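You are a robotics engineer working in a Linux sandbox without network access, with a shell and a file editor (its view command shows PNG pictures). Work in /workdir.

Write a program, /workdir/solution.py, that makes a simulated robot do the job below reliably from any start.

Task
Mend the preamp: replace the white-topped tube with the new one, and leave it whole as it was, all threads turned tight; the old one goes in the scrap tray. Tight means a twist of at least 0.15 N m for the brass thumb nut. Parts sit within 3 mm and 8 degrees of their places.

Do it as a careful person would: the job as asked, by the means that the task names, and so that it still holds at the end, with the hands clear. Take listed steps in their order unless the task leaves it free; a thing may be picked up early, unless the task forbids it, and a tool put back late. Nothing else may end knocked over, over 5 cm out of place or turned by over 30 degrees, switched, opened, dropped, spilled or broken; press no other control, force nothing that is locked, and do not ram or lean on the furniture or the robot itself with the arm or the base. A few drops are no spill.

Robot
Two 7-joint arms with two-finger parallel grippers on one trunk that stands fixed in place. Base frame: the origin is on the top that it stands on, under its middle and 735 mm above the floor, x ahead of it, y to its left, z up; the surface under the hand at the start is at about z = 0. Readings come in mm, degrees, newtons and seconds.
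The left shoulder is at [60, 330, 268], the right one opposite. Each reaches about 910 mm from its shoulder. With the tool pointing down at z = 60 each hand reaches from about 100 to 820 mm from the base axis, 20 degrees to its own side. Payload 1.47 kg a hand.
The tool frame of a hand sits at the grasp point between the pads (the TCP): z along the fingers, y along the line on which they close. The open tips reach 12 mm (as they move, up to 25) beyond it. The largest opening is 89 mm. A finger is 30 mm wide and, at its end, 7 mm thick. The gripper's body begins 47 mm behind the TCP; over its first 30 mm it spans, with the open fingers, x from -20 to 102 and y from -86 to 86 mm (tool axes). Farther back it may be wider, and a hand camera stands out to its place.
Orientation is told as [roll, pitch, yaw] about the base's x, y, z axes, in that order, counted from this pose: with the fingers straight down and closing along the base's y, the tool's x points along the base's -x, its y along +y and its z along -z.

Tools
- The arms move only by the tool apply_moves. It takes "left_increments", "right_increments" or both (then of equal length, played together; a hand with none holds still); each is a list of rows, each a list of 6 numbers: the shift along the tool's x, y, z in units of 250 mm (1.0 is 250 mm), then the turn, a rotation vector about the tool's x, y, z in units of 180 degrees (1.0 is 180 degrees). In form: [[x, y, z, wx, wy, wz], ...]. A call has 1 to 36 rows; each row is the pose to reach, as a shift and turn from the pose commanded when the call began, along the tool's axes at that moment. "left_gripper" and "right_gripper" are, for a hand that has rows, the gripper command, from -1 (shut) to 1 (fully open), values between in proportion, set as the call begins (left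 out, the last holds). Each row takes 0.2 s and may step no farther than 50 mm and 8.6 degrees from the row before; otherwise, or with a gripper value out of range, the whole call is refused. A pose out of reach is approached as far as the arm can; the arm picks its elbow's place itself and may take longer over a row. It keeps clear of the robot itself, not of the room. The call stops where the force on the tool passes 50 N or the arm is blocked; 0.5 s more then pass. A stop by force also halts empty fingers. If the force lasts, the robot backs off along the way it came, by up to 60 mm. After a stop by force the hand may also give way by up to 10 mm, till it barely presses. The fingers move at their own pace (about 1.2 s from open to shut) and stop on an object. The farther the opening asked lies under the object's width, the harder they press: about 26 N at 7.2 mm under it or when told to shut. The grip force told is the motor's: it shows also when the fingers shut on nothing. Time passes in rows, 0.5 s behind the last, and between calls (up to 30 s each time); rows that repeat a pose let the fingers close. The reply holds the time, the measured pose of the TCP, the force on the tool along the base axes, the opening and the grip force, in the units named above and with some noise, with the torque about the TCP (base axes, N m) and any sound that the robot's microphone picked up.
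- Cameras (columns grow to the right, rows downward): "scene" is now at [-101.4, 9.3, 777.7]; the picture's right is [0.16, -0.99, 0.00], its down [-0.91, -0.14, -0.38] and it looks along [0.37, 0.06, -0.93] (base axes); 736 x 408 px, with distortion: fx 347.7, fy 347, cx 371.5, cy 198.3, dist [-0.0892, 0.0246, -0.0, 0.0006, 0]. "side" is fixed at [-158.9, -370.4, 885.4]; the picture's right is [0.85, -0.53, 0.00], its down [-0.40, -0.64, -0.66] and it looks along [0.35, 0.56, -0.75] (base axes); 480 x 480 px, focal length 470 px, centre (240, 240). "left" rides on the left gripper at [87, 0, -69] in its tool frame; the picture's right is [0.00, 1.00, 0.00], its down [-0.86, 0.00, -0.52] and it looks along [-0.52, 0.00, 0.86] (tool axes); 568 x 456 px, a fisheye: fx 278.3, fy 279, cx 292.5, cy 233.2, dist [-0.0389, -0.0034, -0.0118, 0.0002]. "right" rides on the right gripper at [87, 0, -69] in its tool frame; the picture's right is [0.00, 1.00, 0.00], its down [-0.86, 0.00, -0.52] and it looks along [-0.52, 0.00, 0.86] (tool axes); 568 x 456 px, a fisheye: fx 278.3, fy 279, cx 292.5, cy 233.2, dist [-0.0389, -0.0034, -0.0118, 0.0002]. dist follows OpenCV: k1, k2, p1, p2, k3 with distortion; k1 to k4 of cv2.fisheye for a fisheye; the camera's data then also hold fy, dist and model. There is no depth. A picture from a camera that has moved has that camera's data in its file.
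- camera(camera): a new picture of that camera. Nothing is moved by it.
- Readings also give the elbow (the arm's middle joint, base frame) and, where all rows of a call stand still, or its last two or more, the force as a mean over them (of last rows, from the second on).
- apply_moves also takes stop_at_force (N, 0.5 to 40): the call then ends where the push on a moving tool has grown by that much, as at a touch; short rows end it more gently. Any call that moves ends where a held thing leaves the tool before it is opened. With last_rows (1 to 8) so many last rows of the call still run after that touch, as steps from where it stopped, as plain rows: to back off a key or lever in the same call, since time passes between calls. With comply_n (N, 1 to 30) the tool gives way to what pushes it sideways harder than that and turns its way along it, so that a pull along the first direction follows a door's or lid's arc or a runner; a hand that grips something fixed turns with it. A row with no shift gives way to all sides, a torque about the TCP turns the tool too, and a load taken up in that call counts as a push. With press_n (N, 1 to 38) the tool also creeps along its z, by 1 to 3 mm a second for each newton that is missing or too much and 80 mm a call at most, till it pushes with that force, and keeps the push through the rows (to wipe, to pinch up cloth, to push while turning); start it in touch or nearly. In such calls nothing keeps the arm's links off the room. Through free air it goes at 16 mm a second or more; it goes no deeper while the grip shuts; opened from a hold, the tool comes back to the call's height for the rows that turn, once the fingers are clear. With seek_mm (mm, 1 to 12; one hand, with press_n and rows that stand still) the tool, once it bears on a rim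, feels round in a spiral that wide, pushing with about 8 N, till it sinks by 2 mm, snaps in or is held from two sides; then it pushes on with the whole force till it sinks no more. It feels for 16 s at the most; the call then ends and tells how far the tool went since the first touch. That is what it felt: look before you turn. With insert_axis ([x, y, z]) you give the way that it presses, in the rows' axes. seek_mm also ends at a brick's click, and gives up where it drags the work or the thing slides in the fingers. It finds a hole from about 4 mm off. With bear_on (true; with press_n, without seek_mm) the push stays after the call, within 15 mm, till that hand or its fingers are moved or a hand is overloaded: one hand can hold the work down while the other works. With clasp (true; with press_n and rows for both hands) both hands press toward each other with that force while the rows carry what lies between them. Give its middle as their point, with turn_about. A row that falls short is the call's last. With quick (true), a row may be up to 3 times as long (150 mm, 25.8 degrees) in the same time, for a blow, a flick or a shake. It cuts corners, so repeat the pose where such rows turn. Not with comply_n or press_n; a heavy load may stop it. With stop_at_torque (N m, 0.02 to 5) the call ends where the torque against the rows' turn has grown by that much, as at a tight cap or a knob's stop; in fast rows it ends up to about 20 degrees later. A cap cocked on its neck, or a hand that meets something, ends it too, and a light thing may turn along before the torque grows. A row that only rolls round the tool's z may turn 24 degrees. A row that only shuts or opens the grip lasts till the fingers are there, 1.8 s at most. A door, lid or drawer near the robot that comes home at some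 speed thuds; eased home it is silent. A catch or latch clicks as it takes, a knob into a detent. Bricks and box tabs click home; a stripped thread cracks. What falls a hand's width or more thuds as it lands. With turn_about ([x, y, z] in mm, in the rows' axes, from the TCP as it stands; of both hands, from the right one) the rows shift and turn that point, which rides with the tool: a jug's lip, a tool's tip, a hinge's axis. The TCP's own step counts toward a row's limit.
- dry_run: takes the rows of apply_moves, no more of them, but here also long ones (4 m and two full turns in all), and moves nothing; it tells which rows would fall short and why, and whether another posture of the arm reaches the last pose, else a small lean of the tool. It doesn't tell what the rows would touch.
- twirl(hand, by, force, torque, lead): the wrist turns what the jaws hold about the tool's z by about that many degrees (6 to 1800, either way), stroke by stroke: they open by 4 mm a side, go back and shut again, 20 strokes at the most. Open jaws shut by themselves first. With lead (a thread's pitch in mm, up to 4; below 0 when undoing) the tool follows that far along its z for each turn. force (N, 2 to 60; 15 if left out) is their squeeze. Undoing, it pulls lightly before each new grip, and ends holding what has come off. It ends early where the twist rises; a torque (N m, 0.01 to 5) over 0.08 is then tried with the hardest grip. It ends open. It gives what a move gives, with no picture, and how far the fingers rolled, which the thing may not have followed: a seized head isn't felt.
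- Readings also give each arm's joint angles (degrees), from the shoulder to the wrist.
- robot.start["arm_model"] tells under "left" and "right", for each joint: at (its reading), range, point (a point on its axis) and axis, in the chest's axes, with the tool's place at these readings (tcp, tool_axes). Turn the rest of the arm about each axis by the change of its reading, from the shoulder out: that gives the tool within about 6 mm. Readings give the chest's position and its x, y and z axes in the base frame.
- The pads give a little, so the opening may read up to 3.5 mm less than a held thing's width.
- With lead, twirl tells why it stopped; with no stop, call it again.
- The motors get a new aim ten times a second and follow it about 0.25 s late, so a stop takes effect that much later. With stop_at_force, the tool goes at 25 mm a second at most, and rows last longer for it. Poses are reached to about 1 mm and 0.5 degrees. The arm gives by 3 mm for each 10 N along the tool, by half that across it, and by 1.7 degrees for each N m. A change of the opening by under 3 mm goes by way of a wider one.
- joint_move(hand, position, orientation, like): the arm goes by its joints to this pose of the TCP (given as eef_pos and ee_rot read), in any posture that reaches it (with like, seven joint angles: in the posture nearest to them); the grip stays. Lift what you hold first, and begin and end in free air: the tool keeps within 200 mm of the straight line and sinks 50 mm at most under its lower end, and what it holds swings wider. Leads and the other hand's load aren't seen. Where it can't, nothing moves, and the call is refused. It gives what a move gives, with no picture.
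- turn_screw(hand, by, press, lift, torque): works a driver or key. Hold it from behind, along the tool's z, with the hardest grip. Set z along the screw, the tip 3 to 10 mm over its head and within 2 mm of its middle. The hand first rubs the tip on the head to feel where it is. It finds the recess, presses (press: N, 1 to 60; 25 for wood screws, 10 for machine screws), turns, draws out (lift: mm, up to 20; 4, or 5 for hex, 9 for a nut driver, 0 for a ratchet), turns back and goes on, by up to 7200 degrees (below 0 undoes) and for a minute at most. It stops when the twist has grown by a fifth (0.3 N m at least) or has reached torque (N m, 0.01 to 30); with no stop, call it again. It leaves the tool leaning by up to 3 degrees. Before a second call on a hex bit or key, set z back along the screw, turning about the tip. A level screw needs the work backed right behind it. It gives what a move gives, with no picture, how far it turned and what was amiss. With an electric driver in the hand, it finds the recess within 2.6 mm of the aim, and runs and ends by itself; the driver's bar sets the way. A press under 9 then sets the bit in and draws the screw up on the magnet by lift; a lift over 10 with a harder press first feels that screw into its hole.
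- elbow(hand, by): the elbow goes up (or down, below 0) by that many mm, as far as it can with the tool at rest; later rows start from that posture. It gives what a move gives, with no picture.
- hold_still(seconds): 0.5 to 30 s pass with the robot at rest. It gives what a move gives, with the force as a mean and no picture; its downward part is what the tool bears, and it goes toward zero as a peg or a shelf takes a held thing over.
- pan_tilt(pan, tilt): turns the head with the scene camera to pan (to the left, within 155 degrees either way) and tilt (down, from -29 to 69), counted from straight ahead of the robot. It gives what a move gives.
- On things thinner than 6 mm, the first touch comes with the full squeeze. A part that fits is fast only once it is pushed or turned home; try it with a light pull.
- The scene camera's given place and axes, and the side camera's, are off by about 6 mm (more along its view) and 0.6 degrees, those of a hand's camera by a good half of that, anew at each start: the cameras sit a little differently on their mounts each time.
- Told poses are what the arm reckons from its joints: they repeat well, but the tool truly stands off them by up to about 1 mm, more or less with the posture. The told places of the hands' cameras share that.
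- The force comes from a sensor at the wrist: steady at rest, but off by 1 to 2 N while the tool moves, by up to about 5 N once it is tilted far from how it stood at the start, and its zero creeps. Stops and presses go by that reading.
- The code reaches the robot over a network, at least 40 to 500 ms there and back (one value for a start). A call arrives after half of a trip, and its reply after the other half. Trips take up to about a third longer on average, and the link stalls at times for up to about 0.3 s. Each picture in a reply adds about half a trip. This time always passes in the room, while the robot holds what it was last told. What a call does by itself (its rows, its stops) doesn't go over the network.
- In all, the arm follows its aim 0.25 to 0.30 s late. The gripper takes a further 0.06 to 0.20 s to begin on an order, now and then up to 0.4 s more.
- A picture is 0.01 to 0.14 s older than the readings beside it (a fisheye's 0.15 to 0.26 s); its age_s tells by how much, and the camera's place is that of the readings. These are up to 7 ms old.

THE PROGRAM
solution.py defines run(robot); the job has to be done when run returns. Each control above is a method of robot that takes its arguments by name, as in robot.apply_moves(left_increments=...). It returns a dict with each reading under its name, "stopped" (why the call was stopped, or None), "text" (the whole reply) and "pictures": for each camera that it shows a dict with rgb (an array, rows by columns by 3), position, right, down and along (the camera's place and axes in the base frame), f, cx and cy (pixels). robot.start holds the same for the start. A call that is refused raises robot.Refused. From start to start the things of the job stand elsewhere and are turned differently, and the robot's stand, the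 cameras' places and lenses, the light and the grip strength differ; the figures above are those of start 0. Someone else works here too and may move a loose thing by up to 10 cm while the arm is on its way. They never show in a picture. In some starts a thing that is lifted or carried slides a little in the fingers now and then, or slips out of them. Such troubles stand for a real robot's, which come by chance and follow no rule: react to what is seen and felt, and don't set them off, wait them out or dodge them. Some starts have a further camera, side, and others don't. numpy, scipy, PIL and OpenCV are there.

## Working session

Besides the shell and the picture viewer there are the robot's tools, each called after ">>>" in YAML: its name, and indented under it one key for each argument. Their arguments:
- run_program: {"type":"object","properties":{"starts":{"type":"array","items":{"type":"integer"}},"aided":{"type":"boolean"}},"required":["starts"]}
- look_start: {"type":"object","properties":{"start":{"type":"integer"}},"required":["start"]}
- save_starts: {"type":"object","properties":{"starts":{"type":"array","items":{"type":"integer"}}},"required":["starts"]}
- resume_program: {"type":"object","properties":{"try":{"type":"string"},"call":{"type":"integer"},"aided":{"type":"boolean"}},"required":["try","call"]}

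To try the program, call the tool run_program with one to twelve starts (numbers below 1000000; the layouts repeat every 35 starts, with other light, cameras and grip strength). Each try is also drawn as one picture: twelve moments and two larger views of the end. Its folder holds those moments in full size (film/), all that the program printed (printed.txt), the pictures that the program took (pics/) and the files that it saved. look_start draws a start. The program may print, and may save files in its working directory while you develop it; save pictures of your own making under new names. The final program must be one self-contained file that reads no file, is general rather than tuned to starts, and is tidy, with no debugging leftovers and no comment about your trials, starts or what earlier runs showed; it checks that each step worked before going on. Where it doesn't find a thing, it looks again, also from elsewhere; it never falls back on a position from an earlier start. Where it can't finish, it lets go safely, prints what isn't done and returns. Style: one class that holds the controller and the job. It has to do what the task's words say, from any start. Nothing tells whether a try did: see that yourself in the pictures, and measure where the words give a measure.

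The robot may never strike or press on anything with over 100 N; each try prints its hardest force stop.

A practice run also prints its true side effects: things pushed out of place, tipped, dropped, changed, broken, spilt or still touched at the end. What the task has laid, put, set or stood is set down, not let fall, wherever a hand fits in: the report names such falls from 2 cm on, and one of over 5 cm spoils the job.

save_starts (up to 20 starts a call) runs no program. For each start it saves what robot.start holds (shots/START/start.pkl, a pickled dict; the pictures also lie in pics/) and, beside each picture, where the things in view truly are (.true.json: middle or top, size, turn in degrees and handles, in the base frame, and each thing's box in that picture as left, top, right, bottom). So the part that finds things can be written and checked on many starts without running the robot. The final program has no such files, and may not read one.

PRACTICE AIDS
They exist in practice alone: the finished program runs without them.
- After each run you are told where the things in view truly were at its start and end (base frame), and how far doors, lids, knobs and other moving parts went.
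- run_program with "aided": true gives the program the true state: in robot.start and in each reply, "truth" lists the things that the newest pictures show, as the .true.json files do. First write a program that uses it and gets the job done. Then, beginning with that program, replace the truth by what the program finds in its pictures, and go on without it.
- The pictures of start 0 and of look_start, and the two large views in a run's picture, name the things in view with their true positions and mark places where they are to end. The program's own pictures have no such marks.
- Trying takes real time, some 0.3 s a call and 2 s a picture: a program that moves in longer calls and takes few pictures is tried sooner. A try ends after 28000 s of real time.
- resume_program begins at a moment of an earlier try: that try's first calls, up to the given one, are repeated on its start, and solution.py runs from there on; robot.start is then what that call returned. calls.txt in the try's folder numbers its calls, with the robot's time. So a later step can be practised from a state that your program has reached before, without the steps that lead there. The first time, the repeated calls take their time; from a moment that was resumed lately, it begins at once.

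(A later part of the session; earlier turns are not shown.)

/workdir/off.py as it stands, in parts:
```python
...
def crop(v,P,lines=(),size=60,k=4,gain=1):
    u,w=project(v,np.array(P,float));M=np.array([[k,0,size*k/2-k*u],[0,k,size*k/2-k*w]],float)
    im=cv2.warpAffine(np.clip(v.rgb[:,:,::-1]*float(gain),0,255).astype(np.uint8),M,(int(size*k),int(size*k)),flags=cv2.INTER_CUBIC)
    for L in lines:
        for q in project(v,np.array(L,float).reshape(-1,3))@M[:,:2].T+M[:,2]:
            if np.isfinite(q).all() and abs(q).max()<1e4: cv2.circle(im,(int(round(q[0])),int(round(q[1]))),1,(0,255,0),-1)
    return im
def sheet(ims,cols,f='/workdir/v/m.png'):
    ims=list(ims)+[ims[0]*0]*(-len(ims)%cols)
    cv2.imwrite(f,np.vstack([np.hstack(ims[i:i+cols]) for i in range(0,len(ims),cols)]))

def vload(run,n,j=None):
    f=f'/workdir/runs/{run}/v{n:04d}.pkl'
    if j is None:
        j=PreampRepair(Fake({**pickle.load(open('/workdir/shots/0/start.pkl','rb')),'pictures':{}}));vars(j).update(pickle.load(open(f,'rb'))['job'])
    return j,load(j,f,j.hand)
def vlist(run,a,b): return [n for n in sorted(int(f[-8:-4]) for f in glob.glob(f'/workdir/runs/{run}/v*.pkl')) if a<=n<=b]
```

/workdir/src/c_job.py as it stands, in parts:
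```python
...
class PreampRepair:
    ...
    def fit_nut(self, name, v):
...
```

View /workdir/v/m.png

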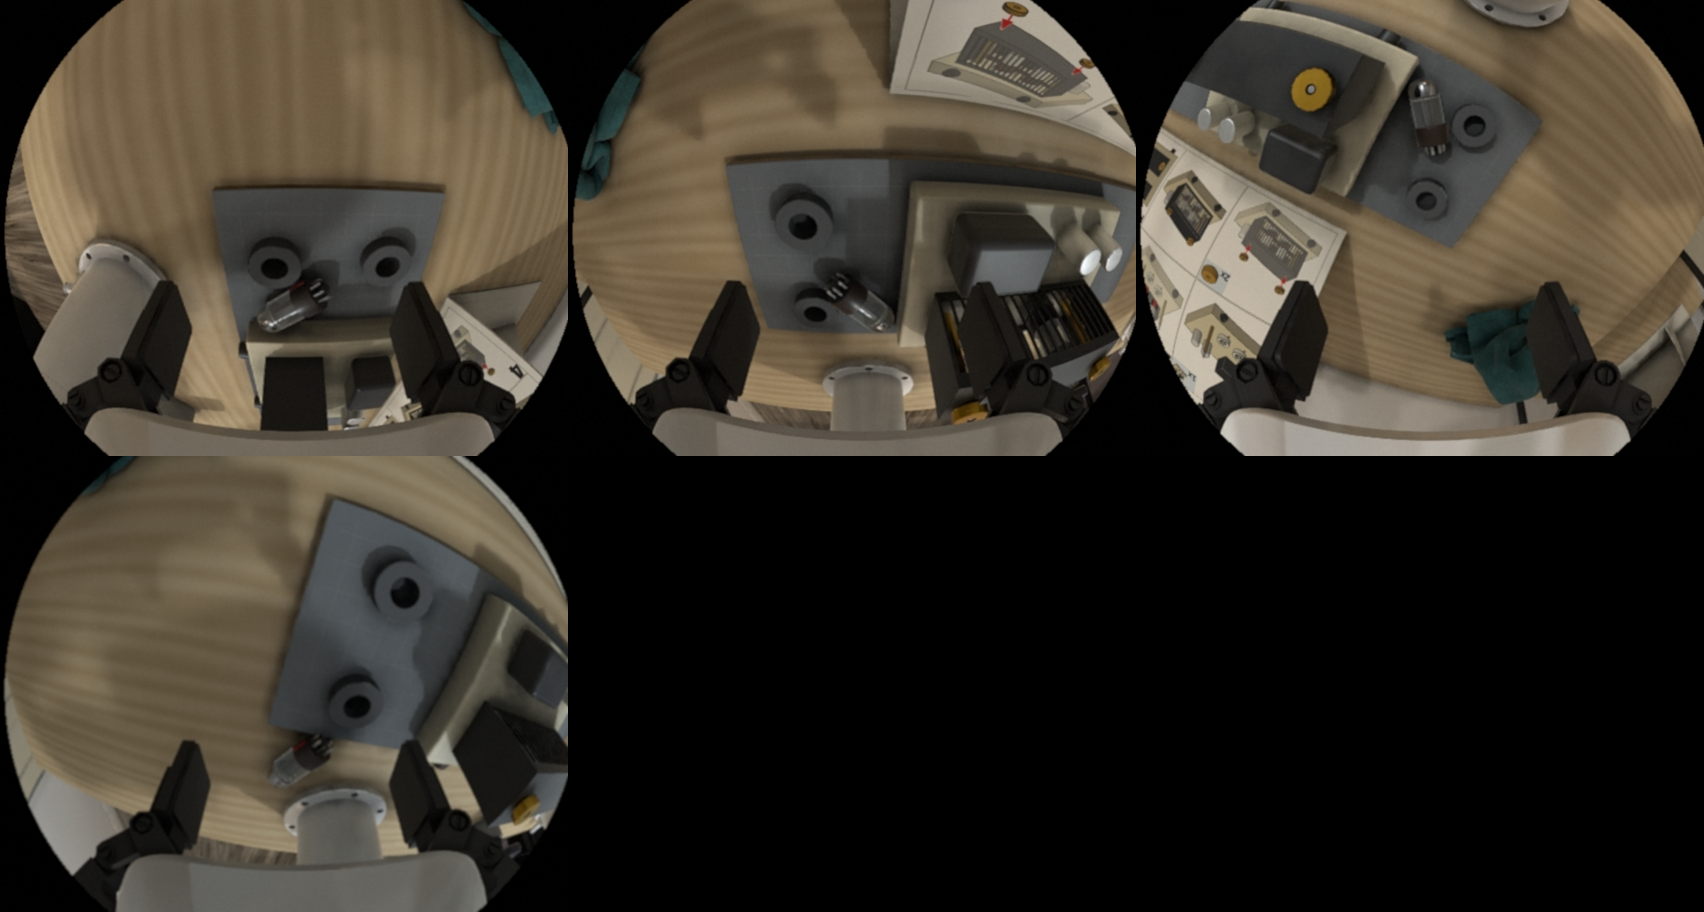

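```bash
cd /workdir && python3 - <<'E'
from off import *
ims=[]
for n in vlist('031_start12',158,195):
    j,v=vload('031_start12',n);ims.append(crop(v,(175,180,136),size=90,k=4))
    print(n,v.hand.position,fit_nut([v],np.array([175,180,136.]),(4,4,0)))
sheet(ims,4)
E
for r in 031_start18 026_start7; do grep '^##\|^!!' runs/$r/log.txt | cut -c1-80 | head -12; done; grep -A30 'slipped' runs/031_start18/log.txt | grep truth | head -2 | cut -c1-600
```

```text
161 [284.9 218.1 237.8] (array([180.95, 180.82, 136.  ]), np.float64(0.5049008982522147))
166 [131.1 154.5 237.8] (array([173.04, 178.32, 136.  ]), np.float64(0.48959323338099886))
170 [174.6 150.9 223. ] (array([172.93, 178.9 , 136.  ]), np.float64(0.6394224166870117))
174 [195.1 170.7 222.9] (array([175.47, 181.76, 136.  ]), np.float64(0.6389951705932617))
178 [215.5 149.5 223.1] (array([179.03, 179.41, 136.  ]), np.float64(0.5233447211129325))
182 [194.3 130.6 223.2] (array([176.48, 175.27, 136.  ]), np.float64(0.4354774611336844))
186 [265.2 180.  235.4] (array([180.95, 179.96, 136.  ]), np.float64(0.5089951242719378))
192 [ 96.7 135.3 236.4] (array([172.77, 178.36, 136.  ]), np.float64(0.3974923406328474))
## find the preamp and the tray after call 0 21:57:48 preamp None
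## stand the new tube ready after call 41 22:00:06 preamp [194.5 150.   -0.1]
## take off the left nut after call 136 22:04:14 preamp [194.5 150.   -0.1]
!! the left nut slipped out
## let go after call 200 22:06:49 preamp [194.5 150.   -0.1]
## draw back after call 201 22:06:51 preamp [194.5 150.   -0.1]
## take off the left nut after call 205 22:06:56 preamp [194.5 150.   -0.1]
## take off the right nut after call 233 22:08:06 preamp [194.5 150.   -0.1]
## take off the cage after call 307 22:10:50 preamp [194.5 150.   -0.1]
## put the old tube in the tray after call 337 22:11:43 preamp [193.7 150.4   0.
!! the fingers found no room round the old tube
## let go after call 354 22:12:13 preamp [193.8 150.3   0.1]
## find the preamp and the tray after call 0 20:59:11 preamp None
## stand the new tube ready after call 42 21:00:47 preamp [245.  199.8  -0.1]
## take off the left nut after call 90 21:02:39 preamp [245.  199.8  -0.1]
## take off the right nut after call 161 21:05:42 preamp [245.  199.8  -0.1]
## take off the cage after call 236 21:07:53 preamp [245.  199.8  -0.1]
## put the old tube in the tray after call 262 21:08:25 preamp [244.7 199.8   0.
## fit the new tube after call 311 21:09:39 preamp [244.6 199.6   0.2]
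## put the cage back after call 389 21:11:39 preamp [244.8 199.8   0.1]
## tighten the right nut after call 432 21:12:35 preamp [244.4 200.4   0. ]
## tighten the left nut after call 535 21:16:01 preamp [244.4 200.4   0. ]
!! the fingers missed the left nut
## let go after call 554 21:16:28 preamp [244.4 200.4   0. ]
   truth [(tube cage, 195, 150, 81, -90, 0), (tube, 195, 176, 77, -90, 0), (tube, 287, -65, 46, 20, 0), (brass thu, 195, 218, 135, 94, 0), (brass thu, 195, 82, 129, -90, 0), (white-top, 195, 124, 77, -90, 0), (scrap tra, 223, -291, 4, -96, None), (tube prea, 219, 150, 72, -90, 0), (preamp bo, 225, 150, 12, -90, 0)]
   truth [(tube cage, 195, 150, 81, -90, 0), (tube, 195, 176, 77, -90, 0), (tube, 287, -65, 46, 20, 0), (brass thu, 195, 218, 135, 94, 0), (brass thu, 195, 82, 129, -90, 0), (white-top, 195, 124, 77, -90, 0), (scrap tra, 223, -291, 4, -96, None), (tube prea, 219, 150, 72, -90, 0), (preamp bo, 225, 150, 12, -90, 0)]
```

View /workdir/v/m.png

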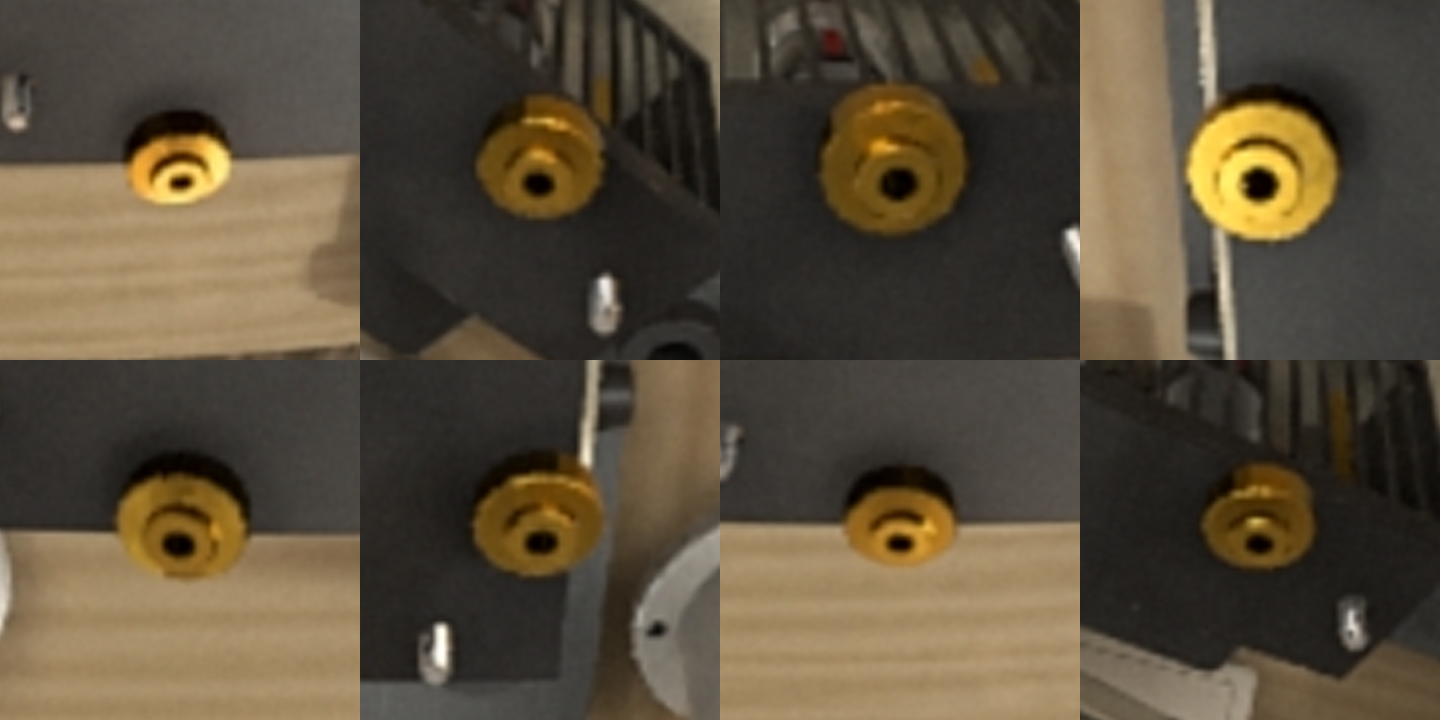

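```bash
cd /workdir && for r in runs/0*; do if [ -f $r/log.txt ]; then n=$(grep -c '^##' $r/log.txt); echo "$(basename $r) steps=$n: $(grep '^!!' $r/log.txt | cut -c4-40 | sort | uniq -c | tr -s ' ' | tr '\n' ';')"; fi; done; ls runs/031_start12 | grep -v pkl; grep -v '^Trying' runs/031_start12/printed.txt | head; head -c 1500 runs/031_start12/calls.txt
```

```text
020_start0 steps=28:  1 neither hand can get at the new tube; 1 the arm fell short; 1 the cage isn't to be seen; 2 the new tube doesn't show in its sock; 1 the nuts don't show; 5 there is no clear way for the arm;
021_start11 steps=31:  7 there is no clear way for the arm;
021_start3 steps=36:  5 the cage isn't to be seen; 4 there is no clear way for the arm;
022_start3 steps=30:  5 the left nut doesn't get tight; 4 the right nut doesn't get tight;
026_start0 steps=9:  1 the left nut slipped out; 2 there is no place to look from;
026_start10 steps=8:  1 neither hand can get at the new tube; 1 the new tube isn't to be seen; 1 the new tube won't stay standing;
026_start16 steps=12: 
026_start2 steps=12: 
026_start24 steps=11:  1 the arm fell short; 2 the new tube won't stay standing; 1 there is no clear way for the arm;
026_start7 steps=18:  1 the fingers missed the left nut; 1 the left nut slipped out;
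031_start0 steps=15:  4 the fingers found no room round the o;
031_start10 steps=16:  1 the cage doesn't go over the tubes an;
031_start12 steps=12:  1 the hand was stopped (stopped in row ; 3 the left nut isn't to be seen; 1 the left nut slipped out;
031_start18 steps=18:  4 the fingers found no room round the o; 1 the left nut slipped out;
031_start22 steps=11:  4 the fingers found no room round the n;
031_start23 steps=15:  4 the fingers found no room round the o;
031_start24 steps=11:  2 the fingers found no room round the n; 1 the fingers missed the new tube; 1 the open fingers met something;
031_start34 steps=12: 
031_start4 steps=12: 
031_start6 steps=15:  4 the fingers found no room round the o;
calls.txt
film
film.png
log.txt
pics
printed.txt
solution.py
dev guard
1 3.6 s joint_move
2 7.5 s joint_move
3 7.7 s dry_run
4 12.6 s apply_moves
5 13.4 s apply_moves
6 13.5 s camera
7 13.7 s dry_run
8 17.2 s apply_moves
9 18.0 s apply_moves
10 18.1 s camera
11 18.3 s dry_run
12 21.6 s apply_moves
13 22.4 s apply_moves
14 22.5 s camera
15 22.7 s dry_run
16 26.2 s apply_moves
17 27.0 s apply_moves
18 27.1 s camera
19 27.4 s dry_run
20 32.5 s apply_moves
21 36.1 s apply_moves
22 37.3 s joint_move
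23 41.4 s joint_move
24 43.7 s joint_move
25 44.0 s dry_run
26 49.0 s apply_moves
27 51.5 s apply_moves
28 52.4 s apply_moves
29 52.5 s camera
30 52.7 s dry_run
31 56.2 s apply_moves
32 57.0 s apply_moves
33 57.1 s camera
34 57.4 s dry_run
35 60.8 s apply_moves
36 61.6 s apply_moves
37 61.7 s camera
38 61.9 s dry_run
39 65.6 s apply_moves
40 66.4 s apply_moves
41 66.5 s camera
42 88.3 s dry_run
43 93.3 s apply_moves
44 94.6 s apply_moves
45 95.7 s joint_move
46 97.8 s joint_move
47 101.9 s joint_move
48 102.1 s dry_run
49 104.9 s apply_moves
50 105.8 s apply_moves
51 105.9 s camera
52 108.2 s dry_run
53 111.0 s apply_moves
54 111.8 s joint_move
55 115.3 s joint_move
56 118.2 s joint_move
57 118.3 s dry_run
58 118.5 s dry_run
59 120.8 s apply_moves
60 124.7 s apply_moves
61 125.8 s apply_moves
62 126.6 s apply_moves
63 126.7 s camera
64 130.3 s apply_moves
65 131.7 s apply_moves
66 133.5 s apply_moves
67 135.0 s apply_moves
68 135.2 s dry_run
69 139.7 s apply_moves
70 142.9 s apply_moves
71 144.6 s apply_moves
72 145.8 s apply_moves
73 147.5 s apply_moves
```

```bash
cd /workdir && for s in 4 10 34; do echo == $s; grep -n 'twirl:' -A2 runs/031_start$s/log.txt | grep -v '^--' | sed 's/\[ */[/g; s/  */ /g' | cut -c1-230; grep -c LOW runs/031_start$s/log.txt; grep -o 'heard.*' runs/031_start$s/log.txt | sort | uniq -c; done; grep LOW runs/031*/log.txt | head
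```

```text
== 4
702: twirl: ['fingers rolled: 20.0', 'stopped: the twist at the wrist rose to the torque asked for']
703-549 t998 r J {'by': 90, 'torque': 0.28, 'lead': 1.0} [244. 131.5 150.8] [0. 0. -97.] F [0.1 0.3 -0.1] Mz 0.01 w 37.3 q [85 11 -17 118 4 52 -17] STOP the twist at the wrist rose to the torque asked for
704-550 t1000 r 5 [243.9 131.2 220.6] [0. 0. -97.] F [0.2 0.3 -0.2] Mz 0.01 w 37.3 q [84 6 -16 112 2 63 -16] 
861: twirl: ['fingers rolled: 1.0', 'stopped: the twist at the wrist rose to the torque asked for']
862-653 t1200 r J {'by': 90, 'torque': 0.28, 'lead': 1.0} [243.9 267.4 150.3] [-0. -0. -73.] F [0.1 0.4 -0.3] Mz 0.01 w 35.1 q [56 36 23 82 -15 65 -26] STOP the twist at the wrist rose to the torque asked for
863- nuts [(267, -51), (131, -120)]
888: twirl: ['fingers rolled: 21.0', 'stopped: the twist at the wrist rose to the torque asked for']
889-677 t1244 r J {'by': 90, 'torque': 0.28, 'lead': 1.0} [243.8 131.3 151.2] [0. -0. -101.] F [0.3 0.5 -0.3] Mz 0.01 w 37.3 q [68 10 0 118 0 52 -10] STOP the twist at the wrist rose to the torque asked for
890-678 t1246 r 5 [243.6 131.1 221.2] [0. 0. -101.] F [0.1 0.5 -0.5] Mz -0.01 w 37.3 q [67 5 1 112 0 63 -10] 
0
      1 heard: pop
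      1 heard: snap
== 10
756: twirl: ['fingers rolled: 20.0', 'stopped: the twist at the wrist rose to the torque asked for']
757-601 t1131 r J {'by': 90, 'torque': 0.28, 'lead': 1.0} [244.7 182.2 151.3] [0. 0. -92.] F [-0.2 1.2 -0.3] Mz 0.01 w 37.3 q [59 19 13 106 -5 55 -14] STOP the twist at the wrist rose to the torque asked for
758-602 t1133 r 5 [244.5 181.9 221.4] [0. 0. -92.] F [-0.3 0.6 -0.2] Mz 0.01 w 37.3 q [58 15 14 100 -4 66 -15] 
916: twirl: ['fingers rolled: 40.0', 'stopped: the twist at the wrist rose to the torque asked for']
917-706 t1342 r J {'by': 90, 'torque': 0.28, 'lead': 1.0} [244.6 318.1 151.4] [0. -0. -71.] F [-0.1 1.2 0. ] Mz 0.02 w 37.6 q [55 51 35 61 -27 76 -23] STOP the twist at the wrist rose to the torque asked for
918-707 t1344 r 5 [244.5 318. 221.7] [0. -0. -71.] F [0.3 0.8 0.3] Mz 0.01 w 37.6 q [59 50 34 49 -26 86 -25] 
942: twirl: ['fingers rolled: 21.0', 'stopped: the twist at the wrist rose to the torque asked for']
943-730 t1387 r J {'by': 90, 'torque': 0.28, 'lead': 1.0} [244.4 181.6 151.6] [0. 0. -97.] F [0.4 0.7 0.3] Mz 0.01 w 37.6 q [48 20 25 106 -10 56 -6] STOP the twist at the wrist rose to the torque asked for
944-731 t1389 r 5 [244.5 181.8 221.5] [0. 0. -97.] F [0.1 0.8 0.7] Mz 0.01 w 37.6 q [47 16 26 100 -8 66 -8] 
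0
      1 heard: pop
      1 heard: snap
== 34
676: twirl: ['fingers rolled: 20.0', 'stopped: the twist at the wrist rose to the torque asked for']
677-514 t919 r J {'by': 90, 'torque': 0.28, 'lead': 1.0} [245.4 131.5 150.1] [0. -0. -97.] F [0.3 -0.5 0.1] Mz 0.01 w 37.1 q [88 11 -21 118 5 52 -18] STOP the twist at the wrist rose to the torque asked for
678-515 t920 r 5 [245.6 131.4 220.2] [0. -0. -97.] F [-0.1 -0.3 0.1] Mz 0.0 w 37.1 q [87 6 -20 111 2 63 -16] 
835: twirl: ['fingers rolled: 40.0', 'stopped: the twist at the wrist rose to the torque asked for']
836-618 t1121 r J {'by': 90, 'torque': 0.28, 'lead': 1.0} [245.6 266.8 151.4] [0. 0. -70.] F [0.4 -0.8 0.1] Mz 0.0 w 37.7 q [52 37 28 82 -18 65 -27] STOP the twist at the wrist rose to the torque asked for
837-619 t1123 r 5 [245.3 267. 221.6] [0. 0. -70.] F [0.5 -0.7 -0.1] Mz 0.0 w 37.7 q [53 34 29 74 -17 75 -28] 
861: twirl: ['fingers rolled: 21.0', 'stopped: the twist at the wrist rose to the torque asked for']
862-642 t1164 r J {'by': 90, 'torque': 0.28, 'lead': 1.0} [245.6 131.8 150.7] [0. 0. -102.] F [0. -0.7 0.2] Mz 0.0 w 37.1 q [63 10 5 118 -1 52 -9] STOP the twist at the wrist rose to the torque asked for
863-643 t1166 r 5 [245.4 131.9 221.4] [0. 0. -102.] F [0.1 -0.7 0.1] Mz 0.0 w 37.1 q [62 6 6 112 -1 63 -9] 
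0
      1 heard: pop
      1 heard: snap
runs/031_start0/log.txt:      LOW elbow [-197.8, 191.1, 315.9]
runs/031_start0/log.txt:      LOW elbow [-199.1, 191.1, 316.9]
```

```bash
cd /workdir && for s in 4 10 34; do echo == $s; grep -n 'twirl:' -B7 -A2 runs/031_start$s/log.txt | grep -v 'PIC\|= fit' | sed 's/\[ */[/g; s/  */ /g; s/ q \[[^]]*\]//; s/F \[[^]]*\]//' | cut -c1-130;  grep truth runs/031_start$s/log.txt | tail -1 | cut -c1-420; done; grep -B3 -A3 slipped runs/026_start0/log.txt runs/026_start7/log.txt runs/031_start18/log.txt | cut -c1-170
```

```text
== 4
695- nuts [(131, -108)]
696-546 t983 r 1 {'gripper': -0.24} [243.9 131.4 151. ] [-0. 0. -85.]  Mz -0.01 w 34.3 
697- nuts [(131, -107)]
698-547 t984 r 1 [243.9 131.5 150.9] [0. 0. -71.]  Mz 0.01 w 34.3 
699- nuts [(131, -107)]
700-548 t986 r 1 {'gripper': -1.0} [243.8 131.4 151. ] [0. 0. -71.]  Mz -0.03 w 24.8 
701- nuts [(131, -107)]
702: twirl: ['fingers rolled: 20.0', 'stopped: the twist at the wrist rose to the torque asked for']
703-549 t998 r J {'by': 90, 'torque': 0.28, 'lead': 1.0} [244. 131.5 150.8] [0. 0. -97.]  Mz 0.01 w 37.3 STOP the twist at the wri
704-550 t1000 r 5 [243.9 131.2 220.6] [0. 0. -97.]  Mz 0.01 w 37.3 
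--
854- nuts [(267, -46), (131, -120)]
855-650 t1186 r 1 {'gripper': -0.24} [244.2 266.9 150.2] [0. 0. -78.]  Mz 0.0 w 34.3 
856- nuts [(267, -46), (131, -120)]
857-651 t1187 r 1 [244.3 267. 150.3] [0. 0. -67.]  Mz -0.01 w 34.3 
858- nuts [(267, -46), (131, -120)]
859-652 t1189 r 1 {'gripper': -1.0} [244.1 267.1 150.2] [0. 0. -67.]  Mz -0.04 w 23.2 
860- nuts [(267, -46), (131, -120)]
861: twirl: ['fingers rolled: 1.0', 'stopped: the twist at the wrist rose to the torque asked for']
862-653 t1200 r J {'by': 90, 'torque': 0.28, 'lead': 1.0} [243.9 267.4 150.3] [-0. -0. -73.]  Mz 0.01 w 35.1 STOP the twist at the
863- nuts [(267, -51), (131, -120)]
--
881-672 t1226 r 1 [243.5 131.2 193.7] [-0. 0. -72.]  Mz 0.0 w 45.1 
884-674 t1227 r 2 [243.7 130.7 181.6] [-0. 0. -72.]  Mz 0.0 w 45.1 
885-675 t1229 r 7 {'stop_at_force': 8} [242.9 130.9 151.1] [0. -0. -72.]  Mz 0.01 w 45.1 
886-676 t1231 r 1 {'gripper': -1.0} [243.6 131.2 151.4] [0. 0. -72.]  Mz 0.01 w 24.8 
887- nuts [(267, -51), (131, -120)]
888: twirl: ['fingers rolled: 21.0', 'stopped: the twist at the wrist rose to the torque asked for']
889-677 t1244 r J {'by': 90, 'torque': 0.28, 'lead': 1.0} [243.8 131.3 151.2] [0. -0. -101.]  Mz 0.01 w 37.3 STOP the twist at the
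890-678 t1246 r 5 [243.6 131.1 221.2] [0. 0. -101.]  Mz -0.01 w 37.3 
   truth [(tube cage, 244, 198, 81, -90, 0), (tube, 244, 225, 77, -90, 0), (tube, 244, 173, 77, -91, 0), (brass thu, 244, 267, 129, -51, 0), (brass thu, 244, 131, 129, -124, 0), (white-top, 249, -199, 41, -90, 0), (scrap tra, 247, -205, 4, -91, None), (scrap tra, 247, -205, 14, -91, 0), (tube prea, 268, 199, 72, -90, 0), (preamp bo, 275, 200, 12, -90, 0)]
== 10
749- nuts [(182, -105)]
750-598 t1116 r 1 {'gripper': -0.24} [244.7 181.9 151.3] [0. 0. -83.]  Mz 0.01 w 34.3 
751- nuts [(182, -105)]
752-599 t1117 r 1 [244.8 181.9 151.5] [0. 0. -69.]  Mz 0.01 w 34.3 
753- nuts [(182, -105)]
754-600 t1118 r 1 {'gripper': -1.0} [244.6 181.9 151.4] [0. 0. -70.]  Mz 0.0 w 24.8 
755- nuts [(182, -105)]
756: twirl: ['fingers rolled: 20.0', 'stopped: the twist at the wrist rose to the torque asked for']
757-601 t1131 r J {'by': 90, 'torque': 0.28, 'lead': 1.0} [244.7 182.2 151.3] [0. 0. -92.]  Mz 0.01 w 37.3 STOP the twist at the w
758-602 t1133 r 5 [244.5 181.9 221.4] [0. 0. -92.]  Mz 0.01 w 37.3 
--
909- nuts [(318, -27), (182, -115)]
910-703 t1325 r 1 {'gripper': -0.24} [244.7 317.9 151.5] [-0. -0. -72.]  Mz 0.02 w 34.0 
911- nuts [(318, -27), (182, -115)]
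912-704 t1326 r 1 [244.5 318. 151.6] [-0. -0. -65.]  Mz 0.01 w 34.0 
913- nuts [(318, -27), (182, -115)]
914-705 t1327 r 1 {'gripper': -1.0} [244.7 318. 151.6] [-0. -0. -66.]  Mz 0.02 w 24.8 
915- nuts [(318, -27), (182, -115)]
916: twirl: ['fingers rolled: 40.0', 'stopped: the twist at the wrist rose to the torque asked for']
917-706 t1342 r J {'by': 90, 'torque': 0.28, 'lead': 1.0} [244.6 318.1 151.4] [0. -0. -71.]  Mz 0.02 w 37.6 STOP the twist at the 
918-707 t1344 r 5 [244.5 318. 221.7] [0. -0. -71.]  Mz 0.01 w 37.6 
--
935-725 t1368 r 1 [243.4 181.1 193.5] [0. -0. -70.]  Mz 0.01 w 44.6 
938-727 t1370 r 2 [244.1 181.4 181.3] [-0. 0. -70.]  Mz 0.02 w 44.6 
939-728 t1372 r 7 {'stop_at_force': 8} [244.2 181.6 151.9] [0. -0. -70.]  Mz 0.02 w 44.6 
940-729 t1374 r 1 {'gripper': -1.0} [244.5 181.6 151.9] [0. -0. -70.]  Mz 0.0 w 24.8 
941- nuts [(318, -46), (182, -115)]
942: twirl: ['fingers rolled: 21.0', 'stopped: the twist at the wrist rose to the torque asked for']
943-730 t1387 r J {'by': 90, 'torque': 0.28, 'lead': 1.0} [244.4 181.6 151.6] [0. 0. -97.]  Mz 0.01 w 37.6 STOP the twist at the w
944-731 t1389 r 5 [244.5 181.8 221.5] [0. 0. -97.]  Mz 0.01 w 37.6 
   truth [(tube cage, 245, 249, 81, -90, 0), (tube, 245, 276, 77, -90, 0), (tube, 245, 224, 77, -90, 0), (brass thu, 245, 318, 129, -46, 0), (brass thu, 245, 182, 129, -121, 0), (white-top, 244, -193, 41, -81, 0), (scrap tra, 244, -194, 4, -109, None), (scrap tra, 244, -194, 14, -109, 0), (tube prea, 269, 250, 72, -90, 0)]
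== 34
669- nuts [(132, -105)]
670-511 t904 r 1 {'gripper': -0.24} [245.6 131.6 150.7] [-0. 0. -82.]  Mz 0.01 w 34.5 
671- nuts [(132, -105)]
672-512 t905 r 1 [245.3 131.6 150.4] [-0. 0. -72.]  Mz 0.0 w 34.5 
673- nuts [(132, -105)]
674-513 t906 r 1 {'gripper': -1.0} [245.5 131.6 150.4] [-0. 0. -72.]  Mz -0.02 w 24.4 
675- nuts [(132, -105)]
676: twirl: ['fingers rolled: 20.0', 'stopped: the twist at the wrist rose to the torque asked for']
677-514 t919 r J {'by': 90, 'torque': 0.28, 'lead': 1.0} [245.4 131.5 150.1] [0. -0. -97.]  Mz 0.01 w 37.1 STOP the twist at the w
678-515 t920 r 5 [245.6 131.4 220.2] [0. -0. -97.]  Mz 0.0 w 37.1 
--
828- nuts [(267, -21), (131, -120)]
829-615 t1105 r 1 {'gripper': -0.24} [245.2 267.7 151.6] [0. 0. -79.]  Mz 0.0 w 34.5 
830- nuts [(267, -21), (131, -120)]
831-616 t1106 r 1 [245.1 267.8 151.8] [0. 0. -67.]  Mz 0.0 w 34.5 
832- nuts [(267, -21), (131, -120)]
833-617 t1107 r 1 {'gripper': -1.0} [245.1 267.7 151.6] [0. 0. -67.]  Mz -0.01 w 24.9 
834- nuts [(267, -21), (131, -120)]
835: twirl: ['fingers rolled: 40.0', 'stopped: the twist at the wrist rose to the torque asked for']
836-618 t1121 r J {'by': 90, 'torque': 0.28, 'lead': 1.0} [245.6 266.8 151.4] [0. 0. -70.]  Mz 0.0 w 37.7 STOP the twist at the wr
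837-619 t1123 r 5 [245.3 267. 221.6] [0. 0. -70.]  Mz 0.0 w 37.7 
--
854-637 t1146 r 1 [246. 131.4 194.1] [0. 0. -72.]  Mz 0.0 w 45.5 
857-639 t1148 r 2 [245.1 131.3 180.7] [0. 0. -72.]  Mz 0.0 w 45.5 
858-640 t1150 r 6 {'stop_at_force': 8} [245.9 131.8 150.5] [0. 0. -72.]  Mz 0.0 w 45.5 
859-641 t1151 r 1 {'gripper': -1.0} [245.4 131.8 150.9] [0. 0. -72.]  Mz -0.03 w 24.9 
860- nuts [(268, -46), (132, -120)]
861: twirl: ['fingers rolled: 21.0', 'stopped: the twist at the wrist rose to the torque asked for']
862-642 t1164 r J {'by': 90, 'torque': 0.28, 'lead': 1.0} [245.6 131.8 150.7] [0. 0. -102.]  Mz 0.0 w 37.1 STOP the twist at the w
863-643 t1166 r 5 [245.4 131.9 221.4] [0. 0. -102.]  Mz 0.0 w 37.1 
   truth [(tube cage, 246, 200, 81, -89, 0), (tube, 246, 226, 77, -90, 0), (tube, 246, 174, 77, -88, 1), (brass thu, 246, 268, 129, -46, 0), (brass thu, 246, 132, 129, -125, 0), (white-top, 216, -243, 41, -120, 0), (scrap tra, 214, -244, 4, -72, None), (tube prea, 270, 200, 72, -90, 0), (preamp bo, 275, 200, 12, -90, 0), (scrap tra, 214, -244, 14, -72, 0)]
runs/026_start0/log.txt-167 t404 r 7 {'stop_at_force': 5} [194.7 217.  163.1] [  0.  -0. -64.] F [-0.1  0.2 -0.6] Mz 0.02 w 23.3 q [ 56  23  24 100 -11  59 -33] 
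runs/026_start0/log.txt-168 t406 r 6  [194.7 216.9 179.4] [  0.  -0. -64.] F [-0.4  0.2 -0.5] Mz 0.02 w 23.3 q [ 55  22  24  99 -10  61 -33] 
runs/026_start0/log.txt-169 t408 r 4  [194.6 217.1 233.5] [  0.  -0. -64.] F [-0.8 -0.2  0. ] Mz 0.02 w 0.0 q [ 55  19  25  93  -9  69 -34] STOP stopped in row 4 (right h
runs/026_start0/log.txt:!! the left nut slipped out
runs/026_start0/log.txt-## let go after call 169 21:06:17 preamp [194.7 149.   -0. ]
runs/026_start0/log.txt-170 t410 r 1 {'gripper': -0.39} [194.6 217.1 233.3] [  0.  -0. -64.] F [-0.6  0.  -0.2] Mz 0.02 w 26.6 q [ 55  19  25  93  -9  69 -34] 
runs/026_start0/log.txt-171 t412 r 3  [194.7 216.9 259.7] [  0.  -0. -64.] F [-0.4  0.5  0. ] Mz 0.02 w 26.6 q [ 55  19  25  90  -8  73 -34] 
--
runs/026_start7/log.txt-587 t1227 r 1 {'gripper': -1.0} [210.1  28.6  36.8] [ 0. -0. -0.] F [-0.1 -0.5  0. ] Mz 0.0 w 24.8 q [  44    7   22  146   -6   27 -108] 
runs/026_start7/log.txt-588 t1229 r 6  [209.8  28.4  52.5] [ 0. -0. -0.] F [-0.1 -0.6 -0.4] Mz 0.01 w 24.8 q [  44    4   23  146   -4   30 -110] 
runs/026_start7/log.txt-589 t1231 r 4  [209.9  29.  106.9] [ 0. -0. -0.] F [ 0.1 -0.5  0.3] Mz 0.01 w 0.0 q [  44   -4   24  144    3   40 -114] STOP stopped in row 4 (ri
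runs/026_start7/log.txt:!! the left nut slipped out
runs/026_start7/log.txt-## let go after call 589 21:17:17 preamp [244.4 200.4   0. ]
runs/026_start7/log.txt-590 t1233 r 1 {'gripper': -0.39} [209.8  29.  106.8] [ 0. -0. -0.] F [ 0.1 -0.6  0.3] Mz 0.01 w 26.7 q [  44   -4   24  144    3   40 -114] 
runs/026_start7/log.txt-591 t1235 r 5  [210.   29.  176.9] [ 0. -0. -0.] F [ 0.3 -0.6  0.3] Mz 0.02 w 26.7 q [  44  -13   22  138    6   54 -117] 
--
runs/031_start18/log.txt-      nuts [(218, 94), (82, -90)]
runs/031_start18/log.txt-199 t383 r 7 {'stop_at_force': 5} [194.5 218.  163.2] [  0.   0. -64.] F [-0.1  0.4 -0.6] Mz 0.01 w 23.1 q [ 63  22  15 100  -7  59 -35] 
runs/031_start18/log.txt-200 t386 r 6  [194.5 218.1 179.6] [  0.   0. -64.] F [ 0.1  0.5 -0.2] Mz 0.0 w 0.0 q [ 63  21  16  99  -6  61 -36] STOP stopped in row 6 (right h
runs/031_start18/log.txt:!! the left nut slipped out
runs/031_start18/log.txt-   truth [(tube cage, 195, 150, 81, -90, 0), (tube, 195, 176, 77, -90, 0), (tube, 287, -65, 46, 20, 0), (brass thu, 195, 218, 135, 94, 0), (brass
runs/031_start18/log.txt-## let go after call 200 22:06:49 preamp [194.5 150.   -0.1]
runs/031_start18/log.txt-201 t387 r 5  [194.2 218.2 249.4] [  0.   0. -64.] F [-0.1  0.6 -0.1] Mz 0.0 w 0.0 q [ 62  18  16  91  -6  72 -36] 
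```

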